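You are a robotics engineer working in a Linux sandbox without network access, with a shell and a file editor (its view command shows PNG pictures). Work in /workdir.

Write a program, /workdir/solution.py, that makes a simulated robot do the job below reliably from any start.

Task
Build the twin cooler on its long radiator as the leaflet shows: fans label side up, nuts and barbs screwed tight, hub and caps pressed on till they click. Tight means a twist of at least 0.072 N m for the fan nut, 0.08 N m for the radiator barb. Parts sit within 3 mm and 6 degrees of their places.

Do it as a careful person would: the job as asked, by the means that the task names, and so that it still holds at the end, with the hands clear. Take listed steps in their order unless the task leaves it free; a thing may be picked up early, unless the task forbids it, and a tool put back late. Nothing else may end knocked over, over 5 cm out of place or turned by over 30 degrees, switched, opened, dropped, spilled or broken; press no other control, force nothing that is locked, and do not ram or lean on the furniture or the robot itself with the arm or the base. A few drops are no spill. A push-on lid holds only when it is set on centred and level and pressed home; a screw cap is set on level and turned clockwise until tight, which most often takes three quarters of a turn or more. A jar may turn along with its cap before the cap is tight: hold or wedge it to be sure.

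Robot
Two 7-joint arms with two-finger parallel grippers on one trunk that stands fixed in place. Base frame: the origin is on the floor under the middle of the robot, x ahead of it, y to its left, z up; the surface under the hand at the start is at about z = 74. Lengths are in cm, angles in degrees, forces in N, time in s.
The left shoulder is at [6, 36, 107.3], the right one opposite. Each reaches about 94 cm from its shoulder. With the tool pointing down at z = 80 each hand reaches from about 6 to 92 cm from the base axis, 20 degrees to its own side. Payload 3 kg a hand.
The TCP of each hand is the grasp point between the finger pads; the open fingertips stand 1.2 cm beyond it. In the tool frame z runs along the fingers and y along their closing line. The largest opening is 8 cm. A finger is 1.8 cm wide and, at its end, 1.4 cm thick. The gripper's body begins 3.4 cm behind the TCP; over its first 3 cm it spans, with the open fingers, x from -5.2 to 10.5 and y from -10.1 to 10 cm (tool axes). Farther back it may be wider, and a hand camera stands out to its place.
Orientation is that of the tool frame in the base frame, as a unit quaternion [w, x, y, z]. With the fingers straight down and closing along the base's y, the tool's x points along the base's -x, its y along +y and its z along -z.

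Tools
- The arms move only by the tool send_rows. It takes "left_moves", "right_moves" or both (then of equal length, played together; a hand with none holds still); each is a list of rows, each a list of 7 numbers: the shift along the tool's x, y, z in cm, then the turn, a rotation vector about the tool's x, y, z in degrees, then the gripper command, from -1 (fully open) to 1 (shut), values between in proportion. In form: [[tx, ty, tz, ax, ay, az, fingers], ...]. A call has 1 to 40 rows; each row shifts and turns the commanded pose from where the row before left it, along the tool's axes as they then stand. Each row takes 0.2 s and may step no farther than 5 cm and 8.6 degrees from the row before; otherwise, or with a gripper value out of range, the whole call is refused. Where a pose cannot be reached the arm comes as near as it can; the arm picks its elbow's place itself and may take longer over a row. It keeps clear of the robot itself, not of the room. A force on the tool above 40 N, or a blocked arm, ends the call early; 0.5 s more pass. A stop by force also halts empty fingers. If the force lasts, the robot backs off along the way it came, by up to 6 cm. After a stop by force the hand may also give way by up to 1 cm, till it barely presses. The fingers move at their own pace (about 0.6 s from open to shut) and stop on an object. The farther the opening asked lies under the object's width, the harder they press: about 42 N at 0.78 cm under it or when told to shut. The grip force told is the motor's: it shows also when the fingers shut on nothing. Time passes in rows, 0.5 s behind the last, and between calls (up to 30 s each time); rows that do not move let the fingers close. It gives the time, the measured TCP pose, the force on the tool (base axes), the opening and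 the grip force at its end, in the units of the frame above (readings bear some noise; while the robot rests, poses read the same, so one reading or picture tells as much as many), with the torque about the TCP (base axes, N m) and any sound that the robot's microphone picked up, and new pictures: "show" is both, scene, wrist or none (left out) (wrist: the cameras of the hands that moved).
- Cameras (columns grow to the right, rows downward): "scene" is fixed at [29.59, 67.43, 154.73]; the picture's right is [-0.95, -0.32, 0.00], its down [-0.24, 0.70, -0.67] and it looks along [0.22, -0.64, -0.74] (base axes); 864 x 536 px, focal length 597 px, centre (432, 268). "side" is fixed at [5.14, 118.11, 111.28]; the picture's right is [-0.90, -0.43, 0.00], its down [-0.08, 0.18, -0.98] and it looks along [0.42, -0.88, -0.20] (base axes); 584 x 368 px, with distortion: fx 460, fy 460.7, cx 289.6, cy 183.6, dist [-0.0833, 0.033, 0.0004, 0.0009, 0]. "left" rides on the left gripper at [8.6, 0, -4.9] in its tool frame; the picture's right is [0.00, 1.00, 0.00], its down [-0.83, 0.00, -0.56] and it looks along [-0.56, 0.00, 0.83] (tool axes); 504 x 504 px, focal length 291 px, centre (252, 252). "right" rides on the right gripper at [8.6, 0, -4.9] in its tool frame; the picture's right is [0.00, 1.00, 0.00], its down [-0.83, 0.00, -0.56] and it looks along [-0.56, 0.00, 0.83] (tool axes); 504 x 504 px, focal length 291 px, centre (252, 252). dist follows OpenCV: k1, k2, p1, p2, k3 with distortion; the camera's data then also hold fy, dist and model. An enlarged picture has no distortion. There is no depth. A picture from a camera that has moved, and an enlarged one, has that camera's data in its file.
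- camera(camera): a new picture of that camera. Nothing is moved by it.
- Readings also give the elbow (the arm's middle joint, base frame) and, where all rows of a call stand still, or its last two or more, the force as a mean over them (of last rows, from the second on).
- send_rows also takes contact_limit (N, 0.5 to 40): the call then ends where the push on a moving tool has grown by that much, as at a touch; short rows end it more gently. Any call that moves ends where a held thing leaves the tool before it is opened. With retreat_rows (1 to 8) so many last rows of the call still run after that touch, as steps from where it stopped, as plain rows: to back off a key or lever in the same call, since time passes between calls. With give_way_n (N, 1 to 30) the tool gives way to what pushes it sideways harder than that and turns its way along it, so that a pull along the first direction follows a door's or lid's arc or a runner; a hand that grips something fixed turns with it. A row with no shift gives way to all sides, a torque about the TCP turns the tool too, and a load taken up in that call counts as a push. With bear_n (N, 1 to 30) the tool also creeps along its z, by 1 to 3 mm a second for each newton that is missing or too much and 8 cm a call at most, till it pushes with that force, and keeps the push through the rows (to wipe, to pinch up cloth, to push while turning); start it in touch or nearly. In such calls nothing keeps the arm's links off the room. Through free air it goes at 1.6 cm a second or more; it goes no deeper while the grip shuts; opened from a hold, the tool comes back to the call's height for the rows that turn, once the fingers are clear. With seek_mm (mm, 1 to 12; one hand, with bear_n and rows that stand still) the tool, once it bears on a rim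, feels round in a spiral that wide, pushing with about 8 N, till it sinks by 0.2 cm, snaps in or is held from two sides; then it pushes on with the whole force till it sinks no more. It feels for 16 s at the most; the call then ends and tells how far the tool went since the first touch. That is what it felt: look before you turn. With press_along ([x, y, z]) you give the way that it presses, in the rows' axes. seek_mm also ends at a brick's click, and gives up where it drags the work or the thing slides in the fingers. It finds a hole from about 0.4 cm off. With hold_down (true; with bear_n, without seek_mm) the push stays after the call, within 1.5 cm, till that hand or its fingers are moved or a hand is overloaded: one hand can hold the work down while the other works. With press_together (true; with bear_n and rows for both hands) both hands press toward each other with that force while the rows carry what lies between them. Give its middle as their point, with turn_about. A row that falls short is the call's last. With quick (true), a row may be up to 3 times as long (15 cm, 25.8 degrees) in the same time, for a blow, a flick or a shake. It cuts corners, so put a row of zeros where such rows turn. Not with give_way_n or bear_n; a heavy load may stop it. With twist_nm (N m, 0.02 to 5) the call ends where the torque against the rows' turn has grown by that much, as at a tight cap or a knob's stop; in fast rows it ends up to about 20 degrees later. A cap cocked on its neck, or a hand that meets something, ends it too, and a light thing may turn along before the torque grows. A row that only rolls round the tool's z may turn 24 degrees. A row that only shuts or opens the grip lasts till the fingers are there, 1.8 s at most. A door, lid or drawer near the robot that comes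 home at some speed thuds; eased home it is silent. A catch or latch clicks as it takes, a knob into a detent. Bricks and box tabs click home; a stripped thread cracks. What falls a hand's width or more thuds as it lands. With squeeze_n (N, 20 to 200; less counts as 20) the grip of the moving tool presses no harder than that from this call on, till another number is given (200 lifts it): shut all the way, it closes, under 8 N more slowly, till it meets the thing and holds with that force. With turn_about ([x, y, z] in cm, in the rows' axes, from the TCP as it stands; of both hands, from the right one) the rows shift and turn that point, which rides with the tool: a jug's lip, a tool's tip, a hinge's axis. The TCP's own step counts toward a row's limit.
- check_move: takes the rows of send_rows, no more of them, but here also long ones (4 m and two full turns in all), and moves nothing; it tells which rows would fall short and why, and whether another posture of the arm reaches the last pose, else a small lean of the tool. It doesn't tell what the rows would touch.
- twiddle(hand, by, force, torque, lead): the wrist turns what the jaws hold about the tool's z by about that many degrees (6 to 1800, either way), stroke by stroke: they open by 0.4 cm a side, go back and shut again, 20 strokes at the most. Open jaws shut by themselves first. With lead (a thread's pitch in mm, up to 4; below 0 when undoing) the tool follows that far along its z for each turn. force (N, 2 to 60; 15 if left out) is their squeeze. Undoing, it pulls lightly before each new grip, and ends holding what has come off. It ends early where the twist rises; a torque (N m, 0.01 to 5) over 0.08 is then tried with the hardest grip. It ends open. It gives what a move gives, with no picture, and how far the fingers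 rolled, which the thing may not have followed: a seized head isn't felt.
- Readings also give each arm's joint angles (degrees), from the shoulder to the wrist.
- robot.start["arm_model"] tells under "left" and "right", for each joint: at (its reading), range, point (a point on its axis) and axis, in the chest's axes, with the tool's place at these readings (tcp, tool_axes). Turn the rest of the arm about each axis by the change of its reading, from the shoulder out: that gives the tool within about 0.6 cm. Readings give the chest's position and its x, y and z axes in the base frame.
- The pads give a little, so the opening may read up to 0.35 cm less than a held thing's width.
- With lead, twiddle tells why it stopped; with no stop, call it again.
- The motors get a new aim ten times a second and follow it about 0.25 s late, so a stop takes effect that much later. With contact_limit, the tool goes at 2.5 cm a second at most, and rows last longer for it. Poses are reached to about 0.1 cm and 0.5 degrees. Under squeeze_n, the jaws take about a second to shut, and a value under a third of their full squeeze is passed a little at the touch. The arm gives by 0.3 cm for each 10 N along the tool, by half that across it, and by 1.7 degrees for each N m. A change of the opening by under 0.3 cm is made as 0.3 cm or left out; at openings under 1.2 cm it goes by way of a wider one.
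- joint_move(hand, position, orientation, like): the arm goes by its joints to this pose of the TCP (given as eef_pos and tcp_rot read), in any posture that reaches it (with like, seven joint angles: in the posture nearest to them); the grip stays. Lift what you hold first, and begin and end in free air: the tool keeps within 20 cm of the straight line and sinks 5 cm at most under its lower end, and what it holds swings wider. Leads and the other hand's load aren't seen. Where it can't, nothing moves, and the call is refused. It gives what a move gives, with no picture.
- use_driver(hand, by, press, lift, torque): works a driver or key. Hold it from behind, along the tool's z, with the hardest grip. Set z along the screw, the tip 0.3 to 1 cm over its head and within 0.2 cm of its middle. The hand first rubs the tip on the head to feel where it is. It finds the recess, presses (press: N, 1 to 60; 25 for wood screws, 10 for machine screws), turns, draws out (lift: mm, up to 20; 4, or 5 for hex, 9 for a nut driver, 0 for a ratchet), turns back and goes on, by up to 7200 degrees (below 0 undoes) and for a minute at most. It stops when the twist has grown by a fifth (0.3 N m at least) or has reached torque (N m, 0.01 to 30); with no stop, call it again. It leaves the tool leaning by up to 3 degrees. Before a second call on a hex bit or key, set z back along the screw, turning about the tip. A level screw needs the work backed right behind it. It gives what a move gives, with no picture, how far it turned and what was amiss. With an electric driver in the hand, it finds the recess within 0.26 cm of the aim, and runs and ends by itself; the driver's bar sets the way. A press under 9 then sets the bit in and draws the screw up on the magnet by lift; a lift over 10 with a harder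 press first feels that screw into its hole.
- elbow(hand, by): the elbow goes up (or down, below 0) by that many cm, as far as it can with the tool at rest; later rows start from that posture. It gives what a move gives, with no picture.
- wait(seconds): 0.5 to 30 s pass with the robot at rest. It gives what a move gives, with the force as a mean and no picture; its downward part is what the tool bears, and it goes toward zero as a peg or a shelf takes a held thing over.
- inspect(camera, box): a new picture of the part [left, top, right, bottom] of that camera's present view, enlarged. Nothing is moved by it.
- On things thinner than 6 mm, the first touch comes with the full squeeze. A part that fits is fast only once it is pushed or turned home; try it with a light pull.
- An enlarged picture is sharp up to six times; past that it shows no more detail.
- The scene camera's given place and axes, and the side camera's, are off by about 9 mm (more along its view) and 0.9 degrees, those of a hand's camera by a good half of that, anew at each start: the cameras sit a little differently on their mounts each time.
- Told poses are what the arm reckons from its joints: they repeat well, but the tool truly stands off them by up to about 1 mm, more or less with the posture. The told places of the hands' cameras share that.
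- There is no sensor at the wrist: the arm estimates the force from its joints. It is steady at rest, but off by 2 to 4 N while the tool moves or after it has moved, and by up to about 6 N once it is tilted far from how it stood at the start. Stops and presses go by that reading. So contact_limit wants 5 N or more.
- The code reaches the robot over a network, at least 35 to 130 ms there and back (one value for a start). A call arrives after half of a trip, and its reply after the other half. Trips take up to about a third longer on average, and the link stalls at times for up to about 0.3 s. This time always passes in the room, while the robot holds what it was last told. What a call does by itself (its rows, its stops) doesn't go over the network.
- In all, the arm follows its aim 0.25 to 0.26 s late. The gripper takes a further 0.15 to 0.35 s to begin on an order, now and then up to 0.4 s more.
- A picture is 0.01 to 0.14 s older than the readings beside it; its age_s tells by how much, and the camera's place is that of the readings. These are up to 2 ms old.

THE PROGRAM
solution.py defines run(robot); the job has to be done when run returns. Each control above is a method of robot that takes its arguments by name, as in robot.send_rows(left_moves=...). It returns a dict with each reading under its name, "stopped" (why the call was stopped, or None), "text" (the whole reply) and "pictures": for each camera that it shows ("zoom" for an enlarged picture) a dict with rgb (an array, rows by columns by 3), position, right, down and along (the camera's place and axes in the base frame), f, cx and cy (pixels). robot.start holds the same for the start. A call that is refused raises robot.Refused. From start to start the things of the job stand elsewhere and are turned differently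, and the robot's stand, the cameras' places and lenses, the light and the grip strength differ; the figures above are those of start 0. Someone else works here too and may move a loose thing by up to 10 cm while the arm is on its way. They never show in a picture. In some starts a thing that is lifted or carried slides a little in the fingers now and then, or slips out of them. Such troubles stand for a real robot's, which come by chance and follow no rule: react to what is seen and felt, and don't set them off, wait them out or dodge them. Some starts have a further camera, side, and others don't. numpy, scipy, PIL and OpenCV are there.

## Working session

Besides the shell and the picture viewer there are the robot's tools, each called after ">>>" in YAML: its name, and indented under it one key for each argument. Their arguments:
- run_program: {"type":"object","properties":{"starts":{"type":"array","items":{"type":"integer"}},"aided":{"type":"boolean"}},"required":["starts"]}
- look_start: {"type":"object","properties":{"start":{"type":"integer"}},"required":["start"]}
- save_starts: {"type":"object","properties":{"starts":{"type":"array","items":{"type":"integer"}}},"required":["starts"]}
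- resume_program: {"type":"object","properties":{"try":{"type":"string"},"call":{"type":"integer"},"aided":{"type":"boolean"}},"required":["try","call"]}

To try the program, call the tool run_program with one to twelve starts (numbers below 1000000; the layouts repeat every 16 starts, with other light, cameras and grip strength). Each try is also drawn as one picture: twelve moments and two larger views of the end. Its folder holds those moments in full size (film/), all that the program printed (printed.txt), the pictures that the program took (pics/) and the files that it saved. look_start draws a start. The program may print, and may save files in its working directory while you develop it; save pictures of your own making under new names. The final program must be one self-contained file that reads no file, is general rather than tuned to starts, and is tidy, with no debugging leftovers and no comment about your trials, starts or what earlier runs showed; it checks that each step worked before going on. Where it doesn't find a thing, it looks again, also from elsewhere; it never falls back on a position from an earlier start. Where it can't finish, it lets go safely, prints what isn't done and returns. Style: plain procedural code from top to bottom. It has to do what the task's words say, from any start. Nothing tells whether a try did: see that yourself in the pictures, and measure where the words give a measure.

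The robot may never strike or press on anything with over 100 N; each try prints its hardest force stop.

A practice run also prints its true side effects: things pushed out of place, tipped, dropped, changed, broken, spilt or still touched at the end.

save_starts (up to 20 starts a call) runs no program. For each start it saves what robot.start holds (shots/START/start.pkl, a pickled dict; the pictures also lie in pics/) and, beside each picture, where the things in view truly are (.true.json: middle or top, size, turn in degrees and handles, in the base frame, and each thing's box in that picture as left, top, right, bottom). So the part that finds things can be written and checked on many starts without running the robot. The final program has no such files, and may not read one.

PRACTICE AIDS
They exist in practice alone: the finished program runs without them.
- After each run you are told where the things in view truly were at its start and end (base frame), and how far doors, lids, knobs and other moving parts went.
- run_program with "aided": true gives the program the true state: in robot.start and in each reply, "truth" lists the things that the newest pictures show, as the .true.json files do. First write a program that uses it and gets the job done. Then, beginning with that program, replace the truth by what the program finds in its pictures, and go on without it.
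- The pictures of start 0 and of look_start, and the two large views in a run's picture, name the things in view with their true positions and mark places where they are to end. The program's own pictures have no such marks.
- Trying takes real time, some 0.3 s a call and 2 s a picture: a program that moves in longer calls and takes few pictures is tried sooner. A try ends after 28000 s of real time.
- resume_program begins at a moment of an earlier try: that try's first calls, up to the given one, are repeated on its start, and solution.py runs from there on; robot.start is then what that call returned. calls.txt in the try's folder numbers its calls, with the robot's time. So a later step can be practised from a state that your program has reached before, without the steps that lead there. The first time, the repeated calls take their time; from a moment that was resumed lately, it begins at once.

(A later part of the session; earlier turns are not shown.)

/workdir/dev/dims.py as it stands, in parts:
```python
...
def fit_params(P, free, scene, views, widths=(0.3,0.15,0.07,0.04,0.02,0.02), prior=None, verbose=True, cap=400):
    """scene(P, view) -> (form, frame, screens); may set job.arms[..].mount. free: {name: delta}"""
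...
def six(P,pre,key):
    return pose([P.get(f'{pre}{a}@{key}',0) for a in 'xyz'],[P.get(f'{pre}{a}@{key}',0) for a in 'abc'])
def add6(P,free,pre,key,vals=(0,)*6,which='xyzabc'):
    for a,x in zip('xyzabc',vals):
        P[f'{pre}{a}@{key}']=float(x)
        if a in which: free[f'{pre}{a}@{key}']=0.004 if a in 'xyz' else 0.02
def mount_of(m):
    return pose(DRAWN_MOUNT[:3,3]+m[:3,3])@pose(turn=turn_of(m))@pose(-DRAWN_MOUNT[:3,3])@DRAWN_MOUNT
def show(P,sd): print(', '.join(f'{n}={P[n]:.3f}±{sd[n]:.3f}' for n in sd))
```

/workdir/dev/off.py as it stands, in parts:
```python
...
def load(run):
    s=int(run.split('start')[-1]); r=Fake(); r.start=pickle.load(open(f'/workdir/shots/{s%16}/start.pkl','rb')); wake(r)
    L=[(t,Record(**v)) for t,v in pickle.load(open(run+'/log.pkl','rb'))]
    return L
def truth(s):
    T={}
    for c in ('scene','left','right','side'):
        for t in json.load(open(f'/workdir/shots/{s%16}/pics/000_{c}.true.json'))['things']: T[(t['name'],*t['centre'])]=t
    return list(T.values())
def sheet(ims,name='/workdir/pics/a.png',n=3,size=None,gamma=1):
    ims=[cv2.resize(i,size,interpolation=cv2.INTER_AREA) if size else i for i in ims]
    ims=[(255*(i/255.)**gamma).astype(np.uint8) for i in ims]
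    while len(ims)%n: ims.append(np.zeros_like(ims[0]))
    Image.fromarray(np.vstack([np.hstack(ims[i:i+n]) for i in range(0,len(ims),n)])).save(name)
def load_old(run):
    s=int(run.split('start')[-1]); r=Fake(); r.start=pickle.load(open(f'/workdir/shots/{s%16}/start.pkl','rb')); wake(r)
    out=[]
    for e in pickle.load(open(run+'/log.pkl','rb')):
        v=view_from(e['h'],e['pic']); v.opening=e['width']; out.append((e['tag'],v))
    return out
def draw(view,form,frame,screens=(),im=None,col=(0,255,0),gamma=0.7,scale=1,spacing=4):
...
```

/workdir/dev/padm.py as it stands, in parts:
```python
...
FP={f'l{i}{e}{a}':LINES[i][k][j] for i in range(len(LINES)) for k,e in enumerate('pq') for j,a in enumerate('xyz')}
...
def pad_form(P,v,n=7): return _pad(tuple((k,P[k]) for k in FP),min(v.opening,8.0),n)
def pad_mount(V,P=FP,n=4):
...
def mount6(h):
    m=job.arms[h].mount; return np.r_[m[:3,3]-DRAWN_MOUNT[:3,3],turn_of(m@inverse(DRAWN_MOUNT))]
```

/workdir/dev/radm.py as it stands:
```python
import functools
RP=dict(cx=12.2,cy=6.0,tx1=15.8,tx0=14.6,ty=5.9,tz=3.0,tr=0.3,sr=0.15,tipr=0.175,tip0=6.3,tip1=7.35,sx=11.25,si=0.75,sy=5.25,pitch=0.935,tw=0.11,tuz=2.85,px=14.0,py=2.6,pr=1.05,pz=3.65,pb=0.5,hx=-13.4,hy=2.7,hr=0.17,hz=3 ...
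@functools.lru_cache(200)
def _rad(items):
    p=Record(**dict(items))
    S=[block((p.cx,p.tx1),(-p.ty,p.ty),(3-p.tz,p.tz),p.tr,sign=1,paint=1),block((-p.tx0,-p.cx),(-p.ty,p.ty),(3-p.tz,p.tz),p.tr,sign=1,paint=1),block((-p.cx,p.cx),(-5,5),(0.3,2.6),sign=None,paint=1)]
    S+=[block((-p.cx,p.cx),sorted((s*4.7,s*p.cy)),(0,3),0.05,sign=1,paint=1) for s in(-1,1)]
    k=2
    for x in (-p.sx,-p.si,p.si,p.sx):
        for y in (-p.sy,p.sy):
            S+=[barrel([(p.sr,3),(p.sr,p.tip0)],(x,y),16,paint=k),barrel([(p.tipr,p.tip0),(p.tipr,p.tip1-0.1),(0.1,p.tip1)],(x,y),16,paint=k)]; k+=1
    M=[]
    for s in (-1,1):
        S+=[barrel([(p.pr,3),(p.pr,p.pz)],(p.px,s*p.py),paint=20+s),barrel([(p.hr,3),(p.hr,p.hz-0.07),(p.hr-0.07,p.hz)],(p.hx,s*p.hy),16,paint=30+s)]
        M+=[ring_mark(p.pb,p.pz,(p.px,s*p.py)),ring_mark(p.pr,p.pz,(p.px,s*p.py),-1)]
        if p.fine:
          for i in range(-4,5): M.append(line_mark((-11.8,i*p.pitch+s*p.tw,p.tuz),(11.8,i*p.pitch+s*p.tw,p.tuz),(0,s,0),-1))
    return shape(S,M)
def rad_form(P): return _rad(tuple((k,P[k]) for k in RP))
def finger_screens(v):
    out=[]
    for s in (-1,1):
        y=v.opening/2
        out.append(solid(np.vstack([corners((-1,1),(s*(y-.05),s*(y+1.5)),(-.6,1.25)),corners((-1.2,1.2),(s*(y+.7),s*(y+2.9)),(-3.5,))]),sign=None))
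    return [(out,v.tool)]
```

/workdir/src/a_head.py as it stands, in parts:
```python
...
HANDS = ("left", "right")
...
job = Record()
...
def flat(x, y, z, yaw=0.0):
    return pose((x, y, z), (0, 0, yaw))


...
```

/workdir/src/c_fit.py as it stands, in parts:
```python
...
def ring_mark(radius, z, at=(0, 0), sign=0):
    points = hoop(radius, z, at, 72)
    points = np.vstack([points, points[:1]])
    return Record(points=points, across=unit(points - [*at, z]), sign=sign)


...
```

View /workdir/pics/a.png

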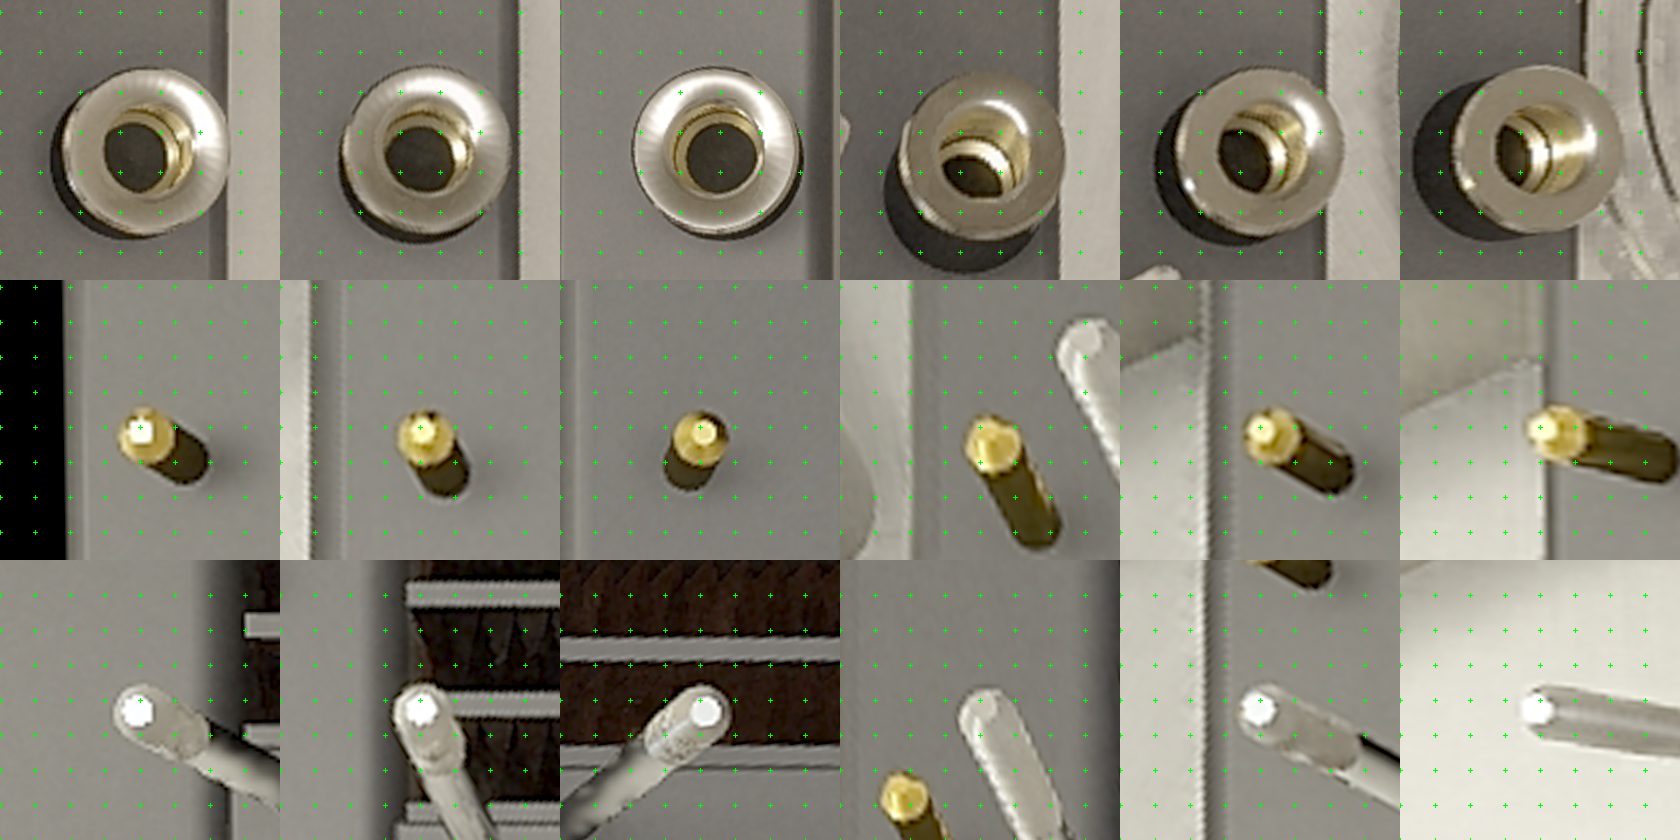

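```bash
cd /workdir; python3 - <<'E'
s=open('dev/radm.py').read()
s=s.replace("px=14.0,py=2.6,pr=1.05,pz=3.65,pb=0.5,hx=-13.4,hy=2.7,hr=0.17,hz=3.8,gx=12.2,fine=0","px=14.3,py=2.7,pr=1.05,pz=3.8,pb=0.58,hx=-13.45,hy=2.7,hr=0.19,hz=3.85,z0=0.1,tz0=0.1,fine=0")
s=s.replace("(3-p.tz,p.tz)","(p.tz0,p.tz)").replace("(0,3),0.05","(p.z0,3),0.05")
s=s.replace("M+=[ring_mark(p.pb,p.pz,(p.px,s*p.py)),ring_mark(p.pr,p.pz,(p.px,s*p.py),-1)]","M+=[]")
s=s.replace("(p.hr,p.hz-0.07),(p.hr-0.07,p.hz)","(p.hr,p.hz-0.13),(0.09,p.hz)")
open('dev/radm.py','w').write(s)
E
cat > /tmp/t.py <<'E'
exec(open('dev/off.py').read()); exec(open('dev/dims.py').read()); exec(open('dev/radm.py').read())
P0=pickle.load(open('/tmp/P.pkl','rb'))
P=dict(RP); P.update(pitch=0.939,tuz=2.81,tip0=6.2,tip1=7.3,fine=1); free={}; V=[]
for s in (0,2):
    L=load(f'runs/007_start{s}')
    t=[t for t in truth(s) if 'long' in t['name']][0]
    for i,(tag,v) in enumerate(L):
        if tag.startswith('radz'): v.key=f'{s}_{i}'; v.hkey=v.hand[0]+str(s); v.t=t; V.append(v); add6(P,free,'v',v.key,which='xyz')
    for h in 'lr':
        for pre in 'mr': add6(P,free,pre,h+str(s),[P0[f'{pre}{a}@{h}{s}'] for a in 'xyzabc'])
def scene(P,v):
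    job.arms[v.hand].mount=mount_of(six(P,'m',v.hkey)); t=v.t
    return rad_form(P),flat(t['centre'][0],t['centre'][1],74,t['yaw'])@flat(-0.6,0,0)@six(P,'r',v.hkey)@six(P,'v',v.key),finger_screens(v)
prior={n:(0.01 if n[0]=='v' else 0.1 if n[1] in 'xyz' else 0.3) for n in free}
for n in RP:
    if n not in ('sx','si','sy','cx','pb','fine'): free[n]=0.006
P,sd=fit_params(P,free,scene,V,widths=(0.15,0.12,0.08,0.06,0.04,0.03,0.03),prior=prior,cap=2000); show(P,{k:v for k,v in sd.items() if k[0]!='v'})
print(np.std([[P[f'v{a}@{v.key}'] for a in 'xyz'] for v in V],axis=0))
pickle.dump(P,open('/tmp/P2.pkl','wb'))
sheet([draw(v,*scene(P,v)) for v in V[0::4]],n=3)
E
time python3 /tmp/t.py
```

```text
w 0.15 score 0.810 n 52990 maxstep 33.35
w 0.12 score 0.789 n 52804 maxstep 12.36
w 0.08 score 0.801 n 52760 maxstep 19.99
w 0.06 score 0.814 n 52805 maxstep 24.18
w 0.04 score 0.817 n 52815 maxstep 17.72
w 0.03 score 0.817 n 52834 maxstep 6.04
w 0.03 score 0.818 n 52832 maxstep 3.63
mx@l0=-0.368±0.006, my@l0=0.404±0.007, mz@l0=-0.028±0.018, ma@l0=-0.145±0.010, mb@l0=-0.524±0.007, mc@l0=-0.311±0.027, rx@l0=0.082±0.007, ry@l0=-0.046±0.005, rz@l0=-0.042±0.018, ra@l0=-0.136±0.012, rb@l0=-0.135±0.011, rc@l0=0.015±0.026, mx@r0=-0.116±0.006, my@r0=-0.124±0.006, mz@r0=0.379±0.018, ma@r0=-0.374±0.009, mb@r0=0.448±0.007, mc@r0=-0.235±0.021, rx@r0=0.124±0.006, ry@r0=0.089±0.005, rz@r0=0.005±0.018, ra@r0=0.040±0.012, rb@r0=-0.103±0.012, rc@r0=-0.109±0.021, mx@l2=-0.095±0.006, my@l2=-0.384±0.006, mz@l2=0.534±0.018, ma@l2=0.566±0.009, mb@l2=-0.283±0.007, mc@l2=-0.253±0.023, rx@l2=-0.046±0.006, ry@l2=0.022±0.005, rz@l2=-0.037±0.018, ra@l2=-0.117±0.013, rb@l2=0.069±0.011, rc@l2=0.020±0.022, mx@r2=0.253±0.007, my@r2=-0.272±0.006, mz@r2=-0.437±0.018, ma@r2=-0.144±0.009, mb@r2=-0.395±0.007, mc@r2=0.560±0.021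, rx@r2=0.001±0.006, ry@r2=0.238±0.005, rz@r2=0.058±0.018, ra@r2=0.247±0.012, rb@r2=0.168±0.012, rc@r2=-0.151±0.020, cy=5.857±0.001, tx1=15.775±0.002, tx0=14.551±0.002, ty=5.870±0.002, tz=2.880±0.004, tr=0.235±0.005, sr=0.147±0.000, tipr=0.174±0.001, tip0=6.180±0.005, tip1=7.195±0.003, pitch=0.939±0.000, tw=0.104±0.000, tuz=2.760±0.002, px=14.395±0.001, py=2.696±0.001, pr=1.036±0.001, pz=3.621±0.004, hx=-13.452±0.002, hy=2.693±0.002, hr=0.128±0.002, hz=3.656±0.007, z0=-0.367±0.004, tz0=-0.235±0.006
[0.02 0.01 0.02]
real	1m31.906s
user	1m34.039s
sys	0m0.:00s
```

View /workdir/pics/a.png

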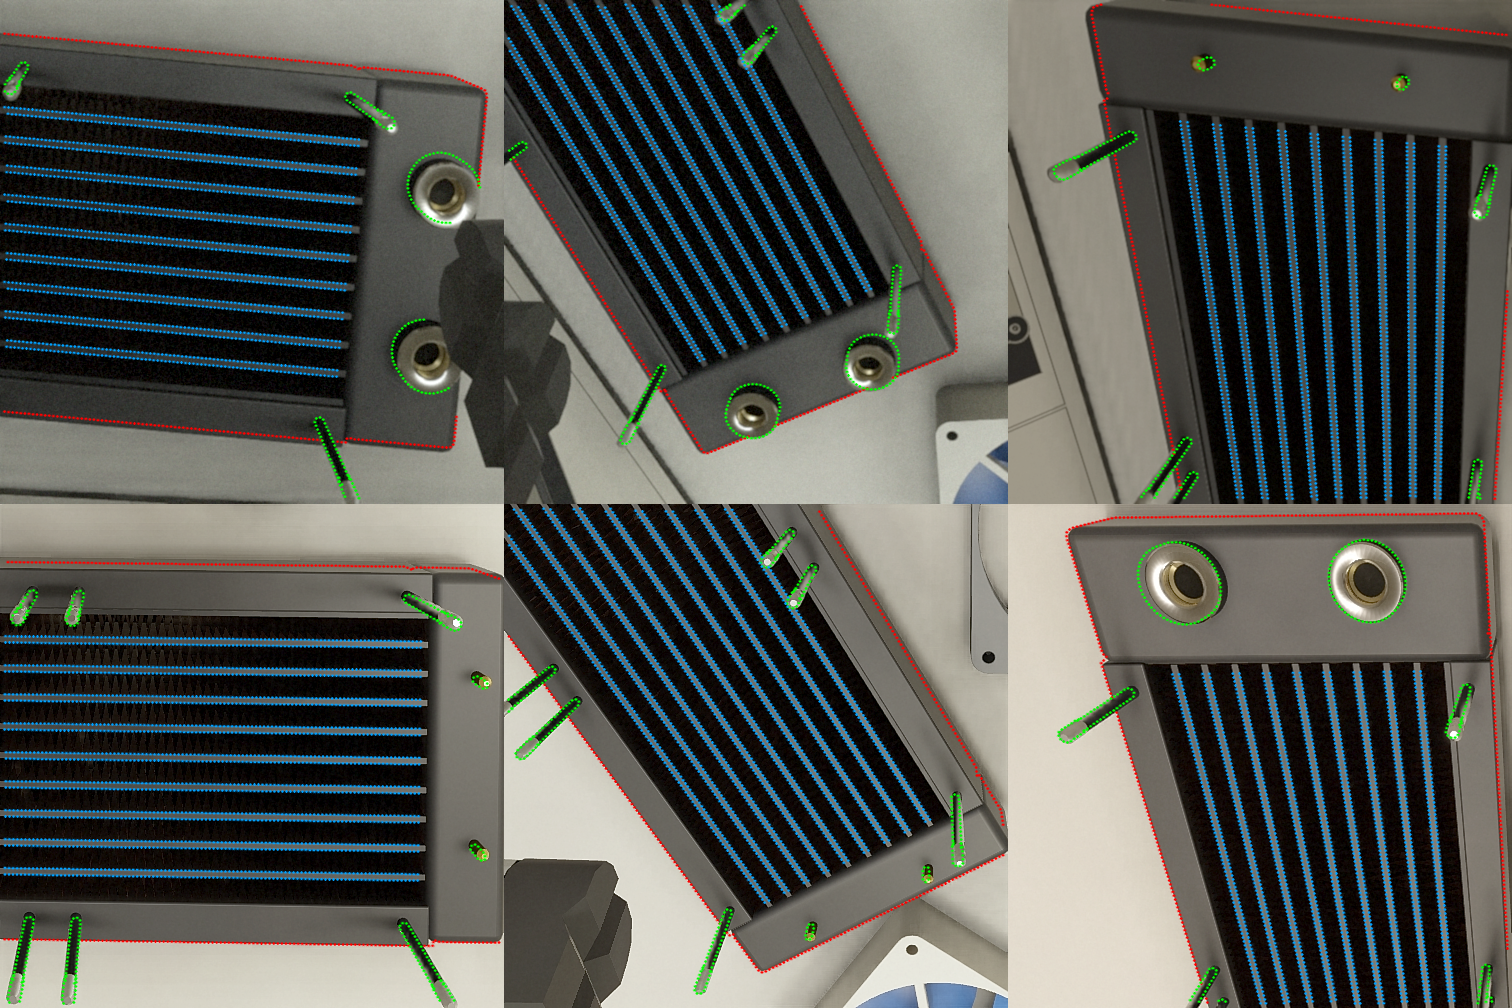

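```bash
cd /workdir; python3 - <<'E'
s=open('dev/radm.py').read()
s=s.replace("z0=0.1,","rz=3.0,z0=0.1,").replace("(p.z0,3),0.05","(p.z0,p.rz),0.05").replace("[(p.sr,3),","[(p.sr,p.rz),").replace("[(p.pr,3),","[(p.pr,p.tz),").replace("[(p.hr,3),","[(p.hr,p.tz),")
open('dev/radm.py','w').write(s)
E
cat > /tmp/t.py <<'E'
exec(open('dev/off.py').read()); exec(open('dev/dims.py').read()); exec(open('dev/radm.py').read())
P0=pickle.load(open('/tmp/P2.pkl','rb')); M=pickle.load(open('/tmp/M0.pkl','rb')); M['l3']=np.array([0.3,0.0,-0.2,0,0,0])
P={k:P0.get(k,RP[k]) for k in RP}
for k in ('tz','tip0','tip1','tuz','pz','hz','z0','tz0'): P[k]+=0.12
P['rz']=3.0; P['cy']=5.92; P['z0']=-0.1; P['hr']=0.18; P['hz']=3.85
free={}; V=[]
for s in (0,1,2,7,11,12):
    L=load(f'runs/007_start{s}')
    t=[t for t in truth(s) if 'long' in t['name']][0]
    for i,(tag,v) in enumerate(L):
        if tag.startswith('radz'): v.key=f'{s}_{i}'; v.hkey=v.hand[0]+str(s); v.t=t; V.append(v)
    for h in 'lr': add6(P,free,'m',h+str(s),M[h+str(s)]); add6(P,free,'r',h+str(s))
def scene(P,v):
    job.arms[v.hand].mount=mount_of(six(P,'m',v.hkey)); t=v.t
    return rad_form(P),flat(t['centre'][0],t['centre'][1],74,t['yaw'])@flat(-0.6,0,0)@six(P,'r',v.hkey)@six(P,'v',v.key),finger_screens(v)
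prior={n:(0.05 if n[:2]=='rz' else 0.2 if n[1] in 'xyz' else 0.3) for n in free}
P['fine']=0
P,sd=fit_params(P,free,scene,V,widths=(0.8,0.5,0.3,0.2,0.1),prior=prior,cap=2000)
P['fine']=1
for v in V:
    add6(P,free,'v',v.key,which='xyz')
    for a in 'xyz': prior[f'v{a}@{v.key}']=0.01
for n in RP:
    if n not in ('sx','si','sy','cx','pb','fine','tip1'): free[n]=0.006
P,sd=fit_params(P,free,scene,V,widths=(0.1,0.06,0.04,0.03,0.03),prior=prior,cap=2000); show(P,{k:v for k,v in sd.items() if '@' not in k})
print(np.std([[P[f'v{a}@{v.key}'] for a in 'xyz'] for v in V],axis=0))
for k in sorted({v.hkey for v in V}): print(k,np.array([P[f'm{a}@{k}'] for a in 'xyzabc']),M[k],np.array([P[f'r{a}@{k}'] for a in 'xyzabc']))
pickle.dump(P,open('/tmp/P3.pkl','wb'))
E
time python3 /tmp/t.py
```

```text
Traceback (most recent call last):
  File "/tmp/t.py", line 1, in <module>
    exec(open('dev/off.py').read()); exec(open('dev/dims.py').read()); exec(open('dev/radm.py').read())
                                                                       ~~~~^^^^^^^^^^^^^^^^^^^^^^^^^^^^
  File "<string>", line 2
SyntaxError: keyword argument repeated: z0

real	0m0.312s
user	0m0.463s
sys	0m0.045s
```

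```bash
cd /workdir; sed -i 's/trz=3.0,z0=0.1,/tz0=0.1,/' dev/radm.py; head -2 dev/radm.py; time python3 /tmp/t.py
```

```text
import functools
RP=dict(cx=12.2,cy=6.0,tx1=15.8,tx0=14.6,ty=5.9,tz=3.0,tr=0.3,sr=0.15,tipr=0.175,tip0=6.3,tip1=7.35,sx=11.25,si=0.75,sy=5.25,pitch=0.935,tw=0.11,tuz=2.85,px=14.3,py=2.7,pr=1.05,pz=3.8,pb=0.58,hx=-13.45,hy=2.7,hr=0.19,hz=3.85,rz=3.0,z0=0.1,tz0=0.1,fine=0)
w 0.8 score 0.780 n 37880 maxstep 127.08
w 0.5 score 0.757 n 38118 maxstep 29.76
w 0.3 score 0.707 n 38109 maxstep 35.95
w 0.2 score 0.637 n 38162 maxstep 37.13
w 0.1 score 0.489 n 38135 maxstep 14.88
w 0.1 score 0.757 n 159340 maxstep 81.59
w 0.06 score 0.839 n 159190 maxstep 55.78
w 0.04 score 0.842 n 159155 maxstep 18.98
w 0.03 score 0.842 n 159135 maxstep 7.87
w 0.03 score 0.842 n 159127 maxstep 10.36
cy=5.831±0.001, tx1=15.776±0.001, tx0=14.558±0.001, ty=5.875±0.001, tz=2.988±0.002, tr=0.223±0.002, sr=0.177±0.000, tipr=0.204±0.000, tip0=6.543±0.003, pitch=0.931±0.000, tw=0.103±0.000, tuz=3.002±0.001, px=14.421±0.001, py=2.603±0.001, pr=1.031±0.001, pz=3.679±0.002, hx=-13.498±0.001, hy=2.701±0.001, hr=0.178±0.001, hz=3.677±0.004, rz=3.185±0.002, z0=-0.147±0.002, tz0=0.080±0.003
[0.02 0.02 0.04]
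l0 [-0.39  0.4  -0.   -0.1  -0.54 -0.4 ] [-0.34  0.34  0.   -0.28 -0.57 -0.59] [ 0.08  0.01 -0.12 -0.48 -0.01  0.05]
l1 [ 0.58  0.19 -0.25  0.06  0.38 -0.84] [ 0.59  0.17 -0.31 -0.15  0.4  -0.66] [-0.04  0.11 -0.14  0.73 -0.16  0.1 ]
l11 [-0.18 -0.23 -0.2  -0.15 -0.44 -0.61] [-0.15 -0.23 -0.22 -0.29 -0.65 -0.58] [ 0.06  0.02 -0.13  0.44 -0.15  0.5 ]
l12 [-0.16  0.03 -0.43  0.42 -0.16  0.1 ] [-0.11  0.03 -0.38  0.21 -0.52  0.34] [-0.09  0.13 -0.02  0.46 -0.07 -0.18]
l2 [-0.11 -0.4   0.55  0.61 -0.33 -0.33] [-0.12 -0.42  0.42  0.42  0.36 -0.4 ] [-0.03  0.01 -0.16  0.39  0.01  0.08]
l7 [-0.03 -0.1   0.48 -0.35  0.31 -0.14] [-0.11 -0.11  0.41 -0.69  0.9   0.12] [-0.11  0.25 -0.08  0.72 -0.12  0.06]
r0 [-0.16 -0.09  0.43 -0.43  0.47 -0.04] [-0.03 -0.13  0.39 -0.22  0.18 -0.27] [ 0.12  0.12 -0.11 -0.33 -0.24 -0.25]
r1 [-0.33 -0.03  0.14  0.23  0.59  0.1 ] [-0.3  -0.04  0.11  0.43  0.47 -0.05] [-0.05  0.07 -0.1   0.46  0.04 -0.5 ]
r11 [-0.35  0.26 -0.09 -0.17 -0.17  0.47] [-0.34  0.27 -0.04 -0.04 -0.44  0.35] [0.09 0.18 0.05 0.48 0.05 0.12]
r12 [ 0.52 -0.3  -0.3  -0.21 -0.52  0.23] [ 0.5  -0.31 -0.31 -0.02 -0.39  0.14] [ 0.07  0.06 -0.11  0.73  0.07 -0.77]
r2 [ 0.21 -0.25 -0.42 -0.22 -0.36  0.74] [ 0.22 -0.28 -0.45 -0.04 -0.53  0.46] [ 0.01  0.21 -0.06  0.59  0.09 -0.36]
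r7 [-0.1  -0.06  0.22 -0.49  0.33  0.48] [-0.15 -0.07  0.21 -0.33  0.31  0.32] [-0.05  0.15 -0.07  0.59  0.07 -0.73]
real	4m4.718s
user	4m17.683s
sys	0m6.137s
```

```bash
cd /workdir; cat > /tmp/t.py <<'E'
exec(open('dev/off.py').read()); exec(open('dev/dims.py').read()); exec(open('dev/radm.py').read())
P=pickle.load(open('/tmp/P3.pkl','rb')); V=[]
for s in (2,):
    L=load(f'runs/007_start{s}')
    t=[t for t in truth(s) if 'long' in t['name']][0]
    for i,(tag,v) in enumerate(L):
        if tag.startswith('radz'): v.key=f'{s}_{i}'; v.hkey=v.hand[0]+str(s); v.t=t; V.append(v)
def scene(P,v):
    job.arms[v.hand].mount=mount_of(six(P,'m',v.hkey)); t=v.t
    return rad_form(P),flat(t['centre'][0],t['centre'][1],74,t['yaw'])@flat(-0.6,0,0)@six(P,'r',v.hkey)@six(P,'v',v.key),finger_screens(v)
sheet([draw(v,*scene(P,v),scale=2,spacing=8) for v in (V[9],V[8])],n=2)
E
time python3 /tmp/t.py
```

```text
real	0m1.574s
user	0m1.601s
sys	0m0.133s
```

View /workdir/pics/a.png

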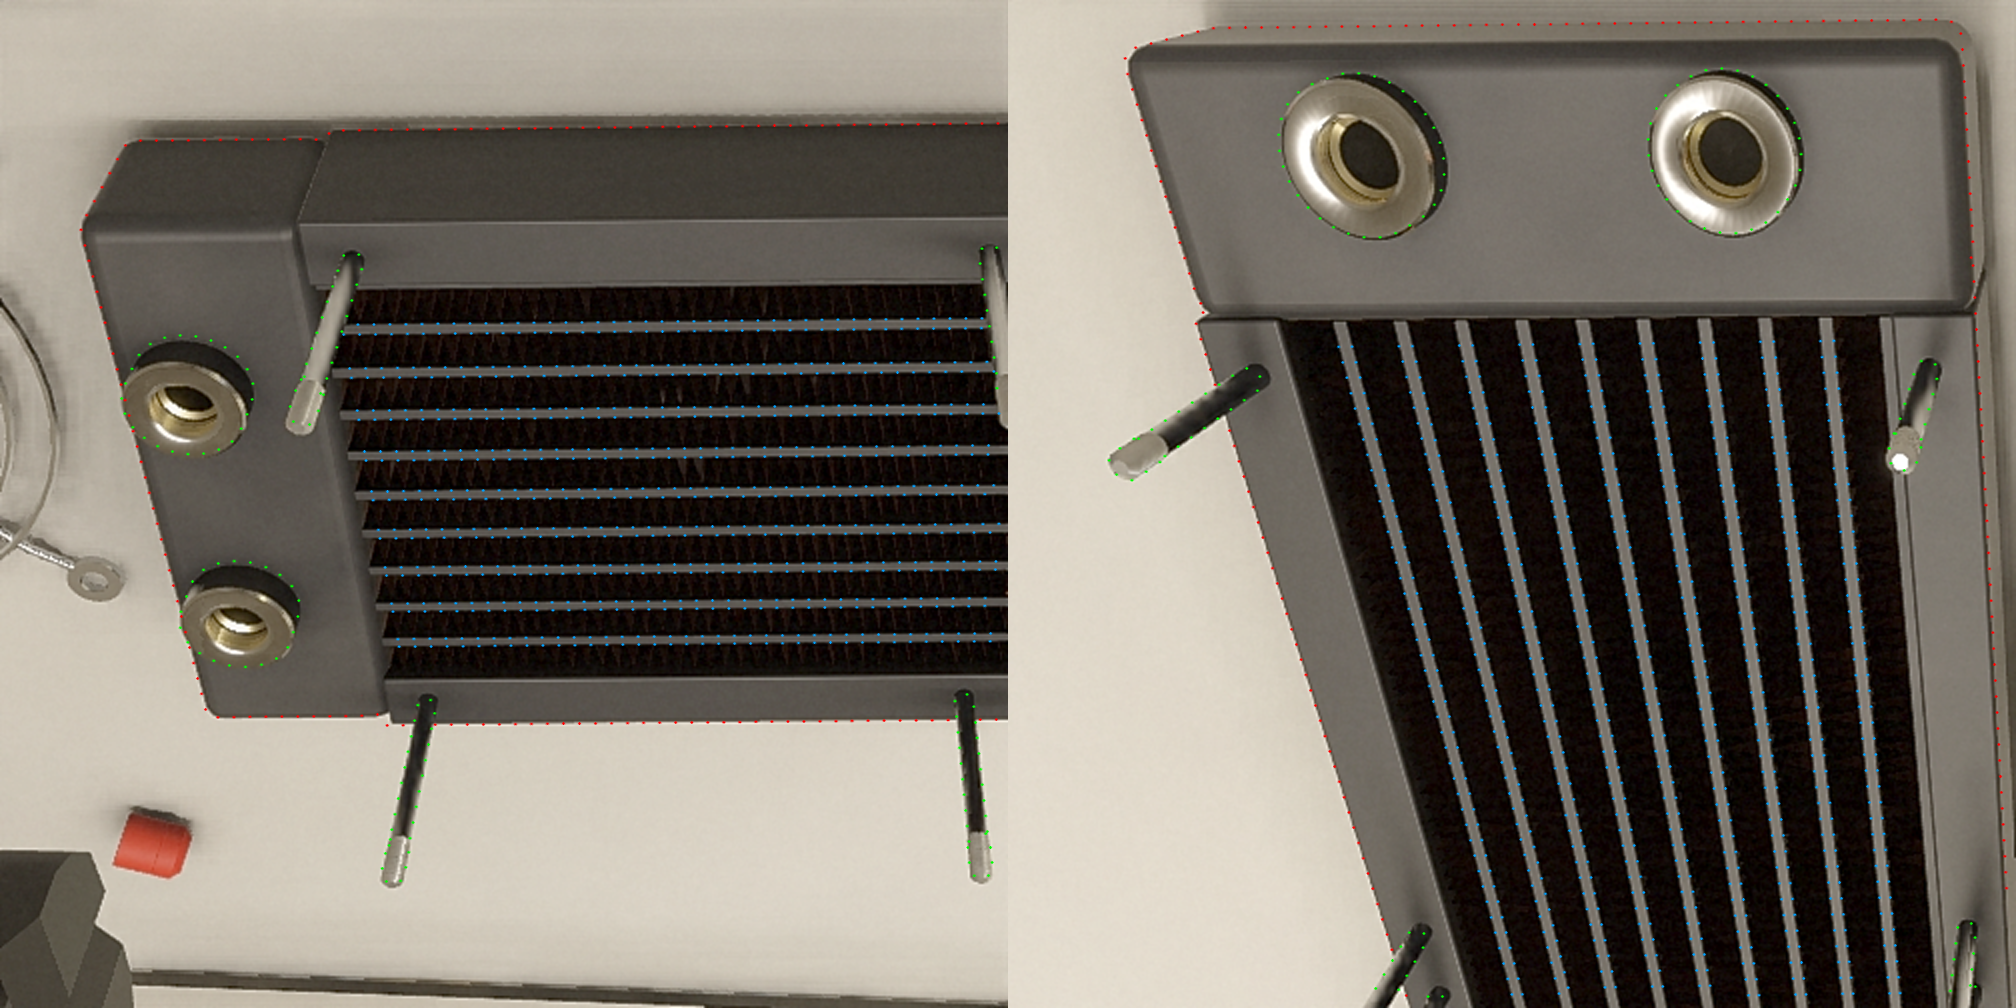

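```bash
cd /workdir; sed -i 's/i\*p.pitch+s\*p.tw/p.tu0+i*p.pitch+s*p.tw/g; s/rz=3.0,/rz=3.0,tu0=0.0,/' dev/radm.py
cat > /tmp/t.py <<'E'
exec(open('dev/off.py').read()); exec(open('dev/dims.py').read()); exec(open('dev/radm.py').read())
P=pickle.load(open('/tmp/P3.pkl','rb')); V=[]; free={}
P.update(tu0=-0.05,cy=5.95,rz=3.0,tuz=2.9,tip1=7.33,py=2.62)
for s in (0,1,2,7,11,12):
    L=load(f'runs/007_start{s}')
    t=[t for t in truth(s) if 'long' in t['name']][0]
    for i,(tag,v) in enumerate(L):
        if tag.startswith('radz'): v.key=f'{s}_{i}'; v.hkey=v.hand[0]+str(s); v.t=t; V.append(v); add6(P,free,'v',v.key,which='xyz')
    for h in 'lr':
        P[f'ra@{h}{s}']=0; P[f'rz@{h}{s}']=0
        for pre in 'mr': add6(P,free,pre,h+str(s),[P[f'{pre}{a}@{h}{s}'] for a in 'xyzabc'])
def scene(P,v):
    job.arms[v.hand].mount=mount_of(six(P,'m',v.hkey)); t=v.t
    return rad_form(P),flat(t['centre'][0],t['centre'][1],74,t['yaw'])@flat(-0.6,0,0)@six(P,'r',v.hkey)@six(P,'v',v.key),finger_screens(v)
prior={n:(0.01 if n[0]=='v' else 0.05 if n[:2]=='rz' else 0.2 if n[1] in 'xyz' else 0.3) for n in free}
for n in RP:
    if n not in ('sx','si','sy','cx','pb','fine','tip1'): free[n]=0.006
P,sd=fit_params(P,free,scene,V,widths=(0.2,0.15,0.1,0.06,0.04,0.03,0.03),prior=prior,cap=2000); show(P,{k:v for k,v in sd.items() if '@' not in k})
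print(np.std([[P[f'v{a}@{v.key}'] for a in 'xyz'] for v in V],axis=0))
for k in sorted({v.hkey for v in V}): print(k,np.array([P[f'm{a}@{k}'] for a in 'xyzabc']),np.array([P[f'r{a}@{k}'] for a in 'xyzabc']))
pickle.dump(P,open('/tmp/P4.pkl','wb'))
E
time python3 /tmp/t.py
```

```text
w 0.2 score 0.884 n 159657 maxstep 48.30
w 0.15 score 0.888 n 159143 maxstep 25.67
w 0.1 score 0.877 n 159375 maxstep 5.70
w 0.06 score 0.877 n 159444 maxstep 1.80
w 0.04 score 0.877 n 159503 maxstep 2.04
w 0.03 score 0.877 n 159515 maxstep 1.38
w 0.03 score 0.877 n 159520 maxstep 1.97
cy=5.997±0.000, tx1=15.799±0.001, tx0=14.595±0.001, ty=5.994±0.001, tz=3.000±0.002, tr=0.388±0.002, sr=0.176±0.000, tipr=0.204±0.000, tip0=6.495±0.002, pitch=0.940±0.000, tw=0.104±0.000, tuz=2.810±0.001, px=14.412±0.001, py=2.608±0.001, pr=1.029±0.000, pz=3.668±0.002, hx=-13.504±0.001, hy=2.702±0.001, hr=0.175±0.001, hz=3.774±0.004, rz=2.978±0.002, tu0=0.090±0.000, z0=0.021±0.002, tz0=0.042±0.003
[0.02 0.01 0.02]
l0 [-0.33  0.38 -0.03 -0.14 -0.56 -0.46] [ 0.12 -0.12 -0.05 -0.04 -0.04  0.11]
l1 [ 0.57  0.19 -0.28 -0.05  0.41 -0.67] [-0.01  0.02 -0.08  0.03 -0.1  -0.07]
l11 [-0.18 -0.21 -0.23 -0.19 -0.4  -0.45] [ 0.09 -0.03 -0.1   0.01 -0.12  0.36]
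l12 [-0.16  0.06 -0.49  0.29 -0.12  0.42] [-0.06 -0.01 -0.04  0.04  0.05 -0.49]
l2 [-0.11 -0.39  0.54  0.58 -0.29 -0.27] [-0.02 -0.04 -0.13 -0.03  0.02  0.02]
l7 [-0.05 -0.1   0.48 -0.52  0.36  0.21] [-0.1   0.02 -0.11  0.01  0.05 -0.28]
r0 [-0.06 -0.14  0.36 -0.35  0.38 -0.32] [ 0.13  0.   -0.02 -0.05 -0.13 -0.01]
r1 [-0.33 -0.07  0.1   0.3   0.61 -0.15] [-0.08  0.02 -0.05  0.01 -0.02 -0.27]
r11 [-0.35  0.22 -0.11 -0.09 -0.15  0.17] [ 0.06  0.13  0.05  0.1  -0.07  0.38]
r12 [ 0.5  -0.32 -0.32 -0.14 -0.47  0.04] [ 0.03 -0.03 -0.03  0.01  0.08 -0.58]
r2 [ 0.21 -0.29 -0.45 -0.15 -0.34  0.49] [-0.02  0.15 -0.01  0.09  0.06 -0.12]
r7 [-0.11 -0.09  0.19 -0.46  0.36  0.29] [-0.08  0.08 -0.01  0.04  0.06 -0.57]
real	5m13.534s
user	5m29.560s
sys	0m8.669s
```

```bash
cd /workdir; cat > /tmp/t.py <<'E'
exec(open('dev/off.py').read()); exec(open('dev/dims.py').read()); exec(open('dev/padm.py').read())
P4=pickle.load(open('/tmp/P4.pkl','rb')); V=[]; free={}; P=dict(FP); prior={}
for s in (0,1,2,7,11,12):
    L=load(f'runs/007_start{s}')
    for i,(tag,v) in enumerate(L):
        if tag.startswith('fingerz'): v.hkey=v.hand[0]+str(s); V.append(v)
    for h in 'lr':
        add6(P,free,'m',h+str(s),[P4[f'm{a}@{h}{s}'] for a in 'xyzabc'])
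prior={n:(0.01 if n[1] in 'xyz' else 0.02) for n in free}
for n in FP: free[n]=0.006; prior[n]=0.05
def scene(P,v):
    job.arms[v.hand].mount=mount_of(six(P,'m',v.hkey))
    return pad_form(P,v),v.tool,()
P,sd=fit_params(P,free,scene,V,widths=(0.15,0.1,0.06,0.04,0.03,0.02,0.02),prior=prior,cap=30)
for i in range(7): print([tuple(round(float(P[f'l{i}{e}{a}']),3) for a in 'xyz') for e in 'pq'])
for k in sorted({v.hkey for v in V}): print(k,np.array([P[f'm{a}@{k}']-P4[f'm{a}@{k}'] for a in 'xyzabc']))
pickle.dump(P,open('/tmp/P5.pkl','wb'))
for n in (4,7):
  E=[]
  for s in (0,1,2,7,11,12):
    L=load(f'runs/007_start{s}')
    for h in HANDS:
        W=[v for tag,v in L if tag.startswith('finger') and v.hand==h]
        sc=pad_mount(W,P,n); e=mount6(h)-[P4[f'm{a}@{h[0]}{s}'] for a in 'xyzabc']; E.append(e)
  print(n,np.mean(E,0),np.std(E,0),np.abs(E).max(0))
E
time python3 /tmp/t.py
```

```text
w 0.15 score 0.836 n 7939 maxstep 32.93
w 0.1 score 0.835 n 7968 maxstep 10.02
w 0.06 score 0.808 n 7970 maxstep 3.42
w 0.04 score 0.783 n 7979 maxstep 1.11
w 0.03 score 0.784 n 7977 maxstep 0.16
w 0.02 score 0.784 n 7977 maxstep 0.05
w 0.02 score 0.784 n 7977 maxstep 0.04
[(0.682, 0.1, 1.169), (0.692, 0.88, 1.18)]
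[(0.867, 0.94, 0.85), (0.875, 0.936, -0.42)]
[(0.75, 0.798, -0.526), (-0.8, 0.796, -0.528)]
[(-0.896, 0.1, -0.468), (-0.908, 0.72, -0.479)]
[(-0.926, 0.847, -0.604), (-1.029, 1.785, -2.263)]
[(0.892, 1.583, -0.581), (0.976, 2.316, -1.79)]
[(0.87, 1.415, 0.85), (0.869, 1.426, -0.4)]
l0 [-0.02 -0.    0.03 -0.02  0.01  0.01]
l1 [ 0.03 -0.02 -0.04 -0.05 -0.01  0.05]
l11 [ 0.02  0.01 -0.03 -0.02 -0.01  0.01]
l12 [ 0.01 -0.    0.05 -0.01  0.03  0.02]
l2 [ 0.04  0.   -0.02  0.01 -0.01  0.01]
l7 [-0.02  0.01  0.01 -0.03  0.    0.03]
r0 [ 0.   -0.   -0.    0.02 -0.   -0.02]
r1 [ 0.01  0.   -0.01  0.02  0.   -0.02]
r11 [-0.02  0.02  0.02 -0.03  0.    0.01]
r12 [-0.   -0.02  0.02  0.01  0.01 -0.  ]
r2 [-0.01  0.   -0.03  0.05 -0.02 -0.03]
r7 [-0.05  0.    0.    0.04 -0.01 -0.05]
4 [ 0.    0.    0.01  0.   -0.04  0.01] [0.02 0.01 0.03 0.04 0.06 0.05] [0.05 0.03 0.07 0.07 0.15 0.09]
7 [ 0.    0.    0.    0.   -0.02  0.01] [0.03 0.02 0.03 0.04 0.08 0.07] [0.06 0.04 0.06 0.07 0.16 0.13]
real	0m28.291s
user	0m29.161s
sys	0m0.256s
```

```bash
cd /workdir; cat > /tmp/t.py <<'E'
exec(open('dev/off.py').read())
L=load_old('runs/005_start0')
sheet([L[i][1].rgb for i in (24,25,27,30,28,32,39,41,43,45,47,49,60,63,61,64)],n=4,gamma=0.7,size=(440,440))
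E
python3 /tmp/t.py
```

```text
(no output)
```

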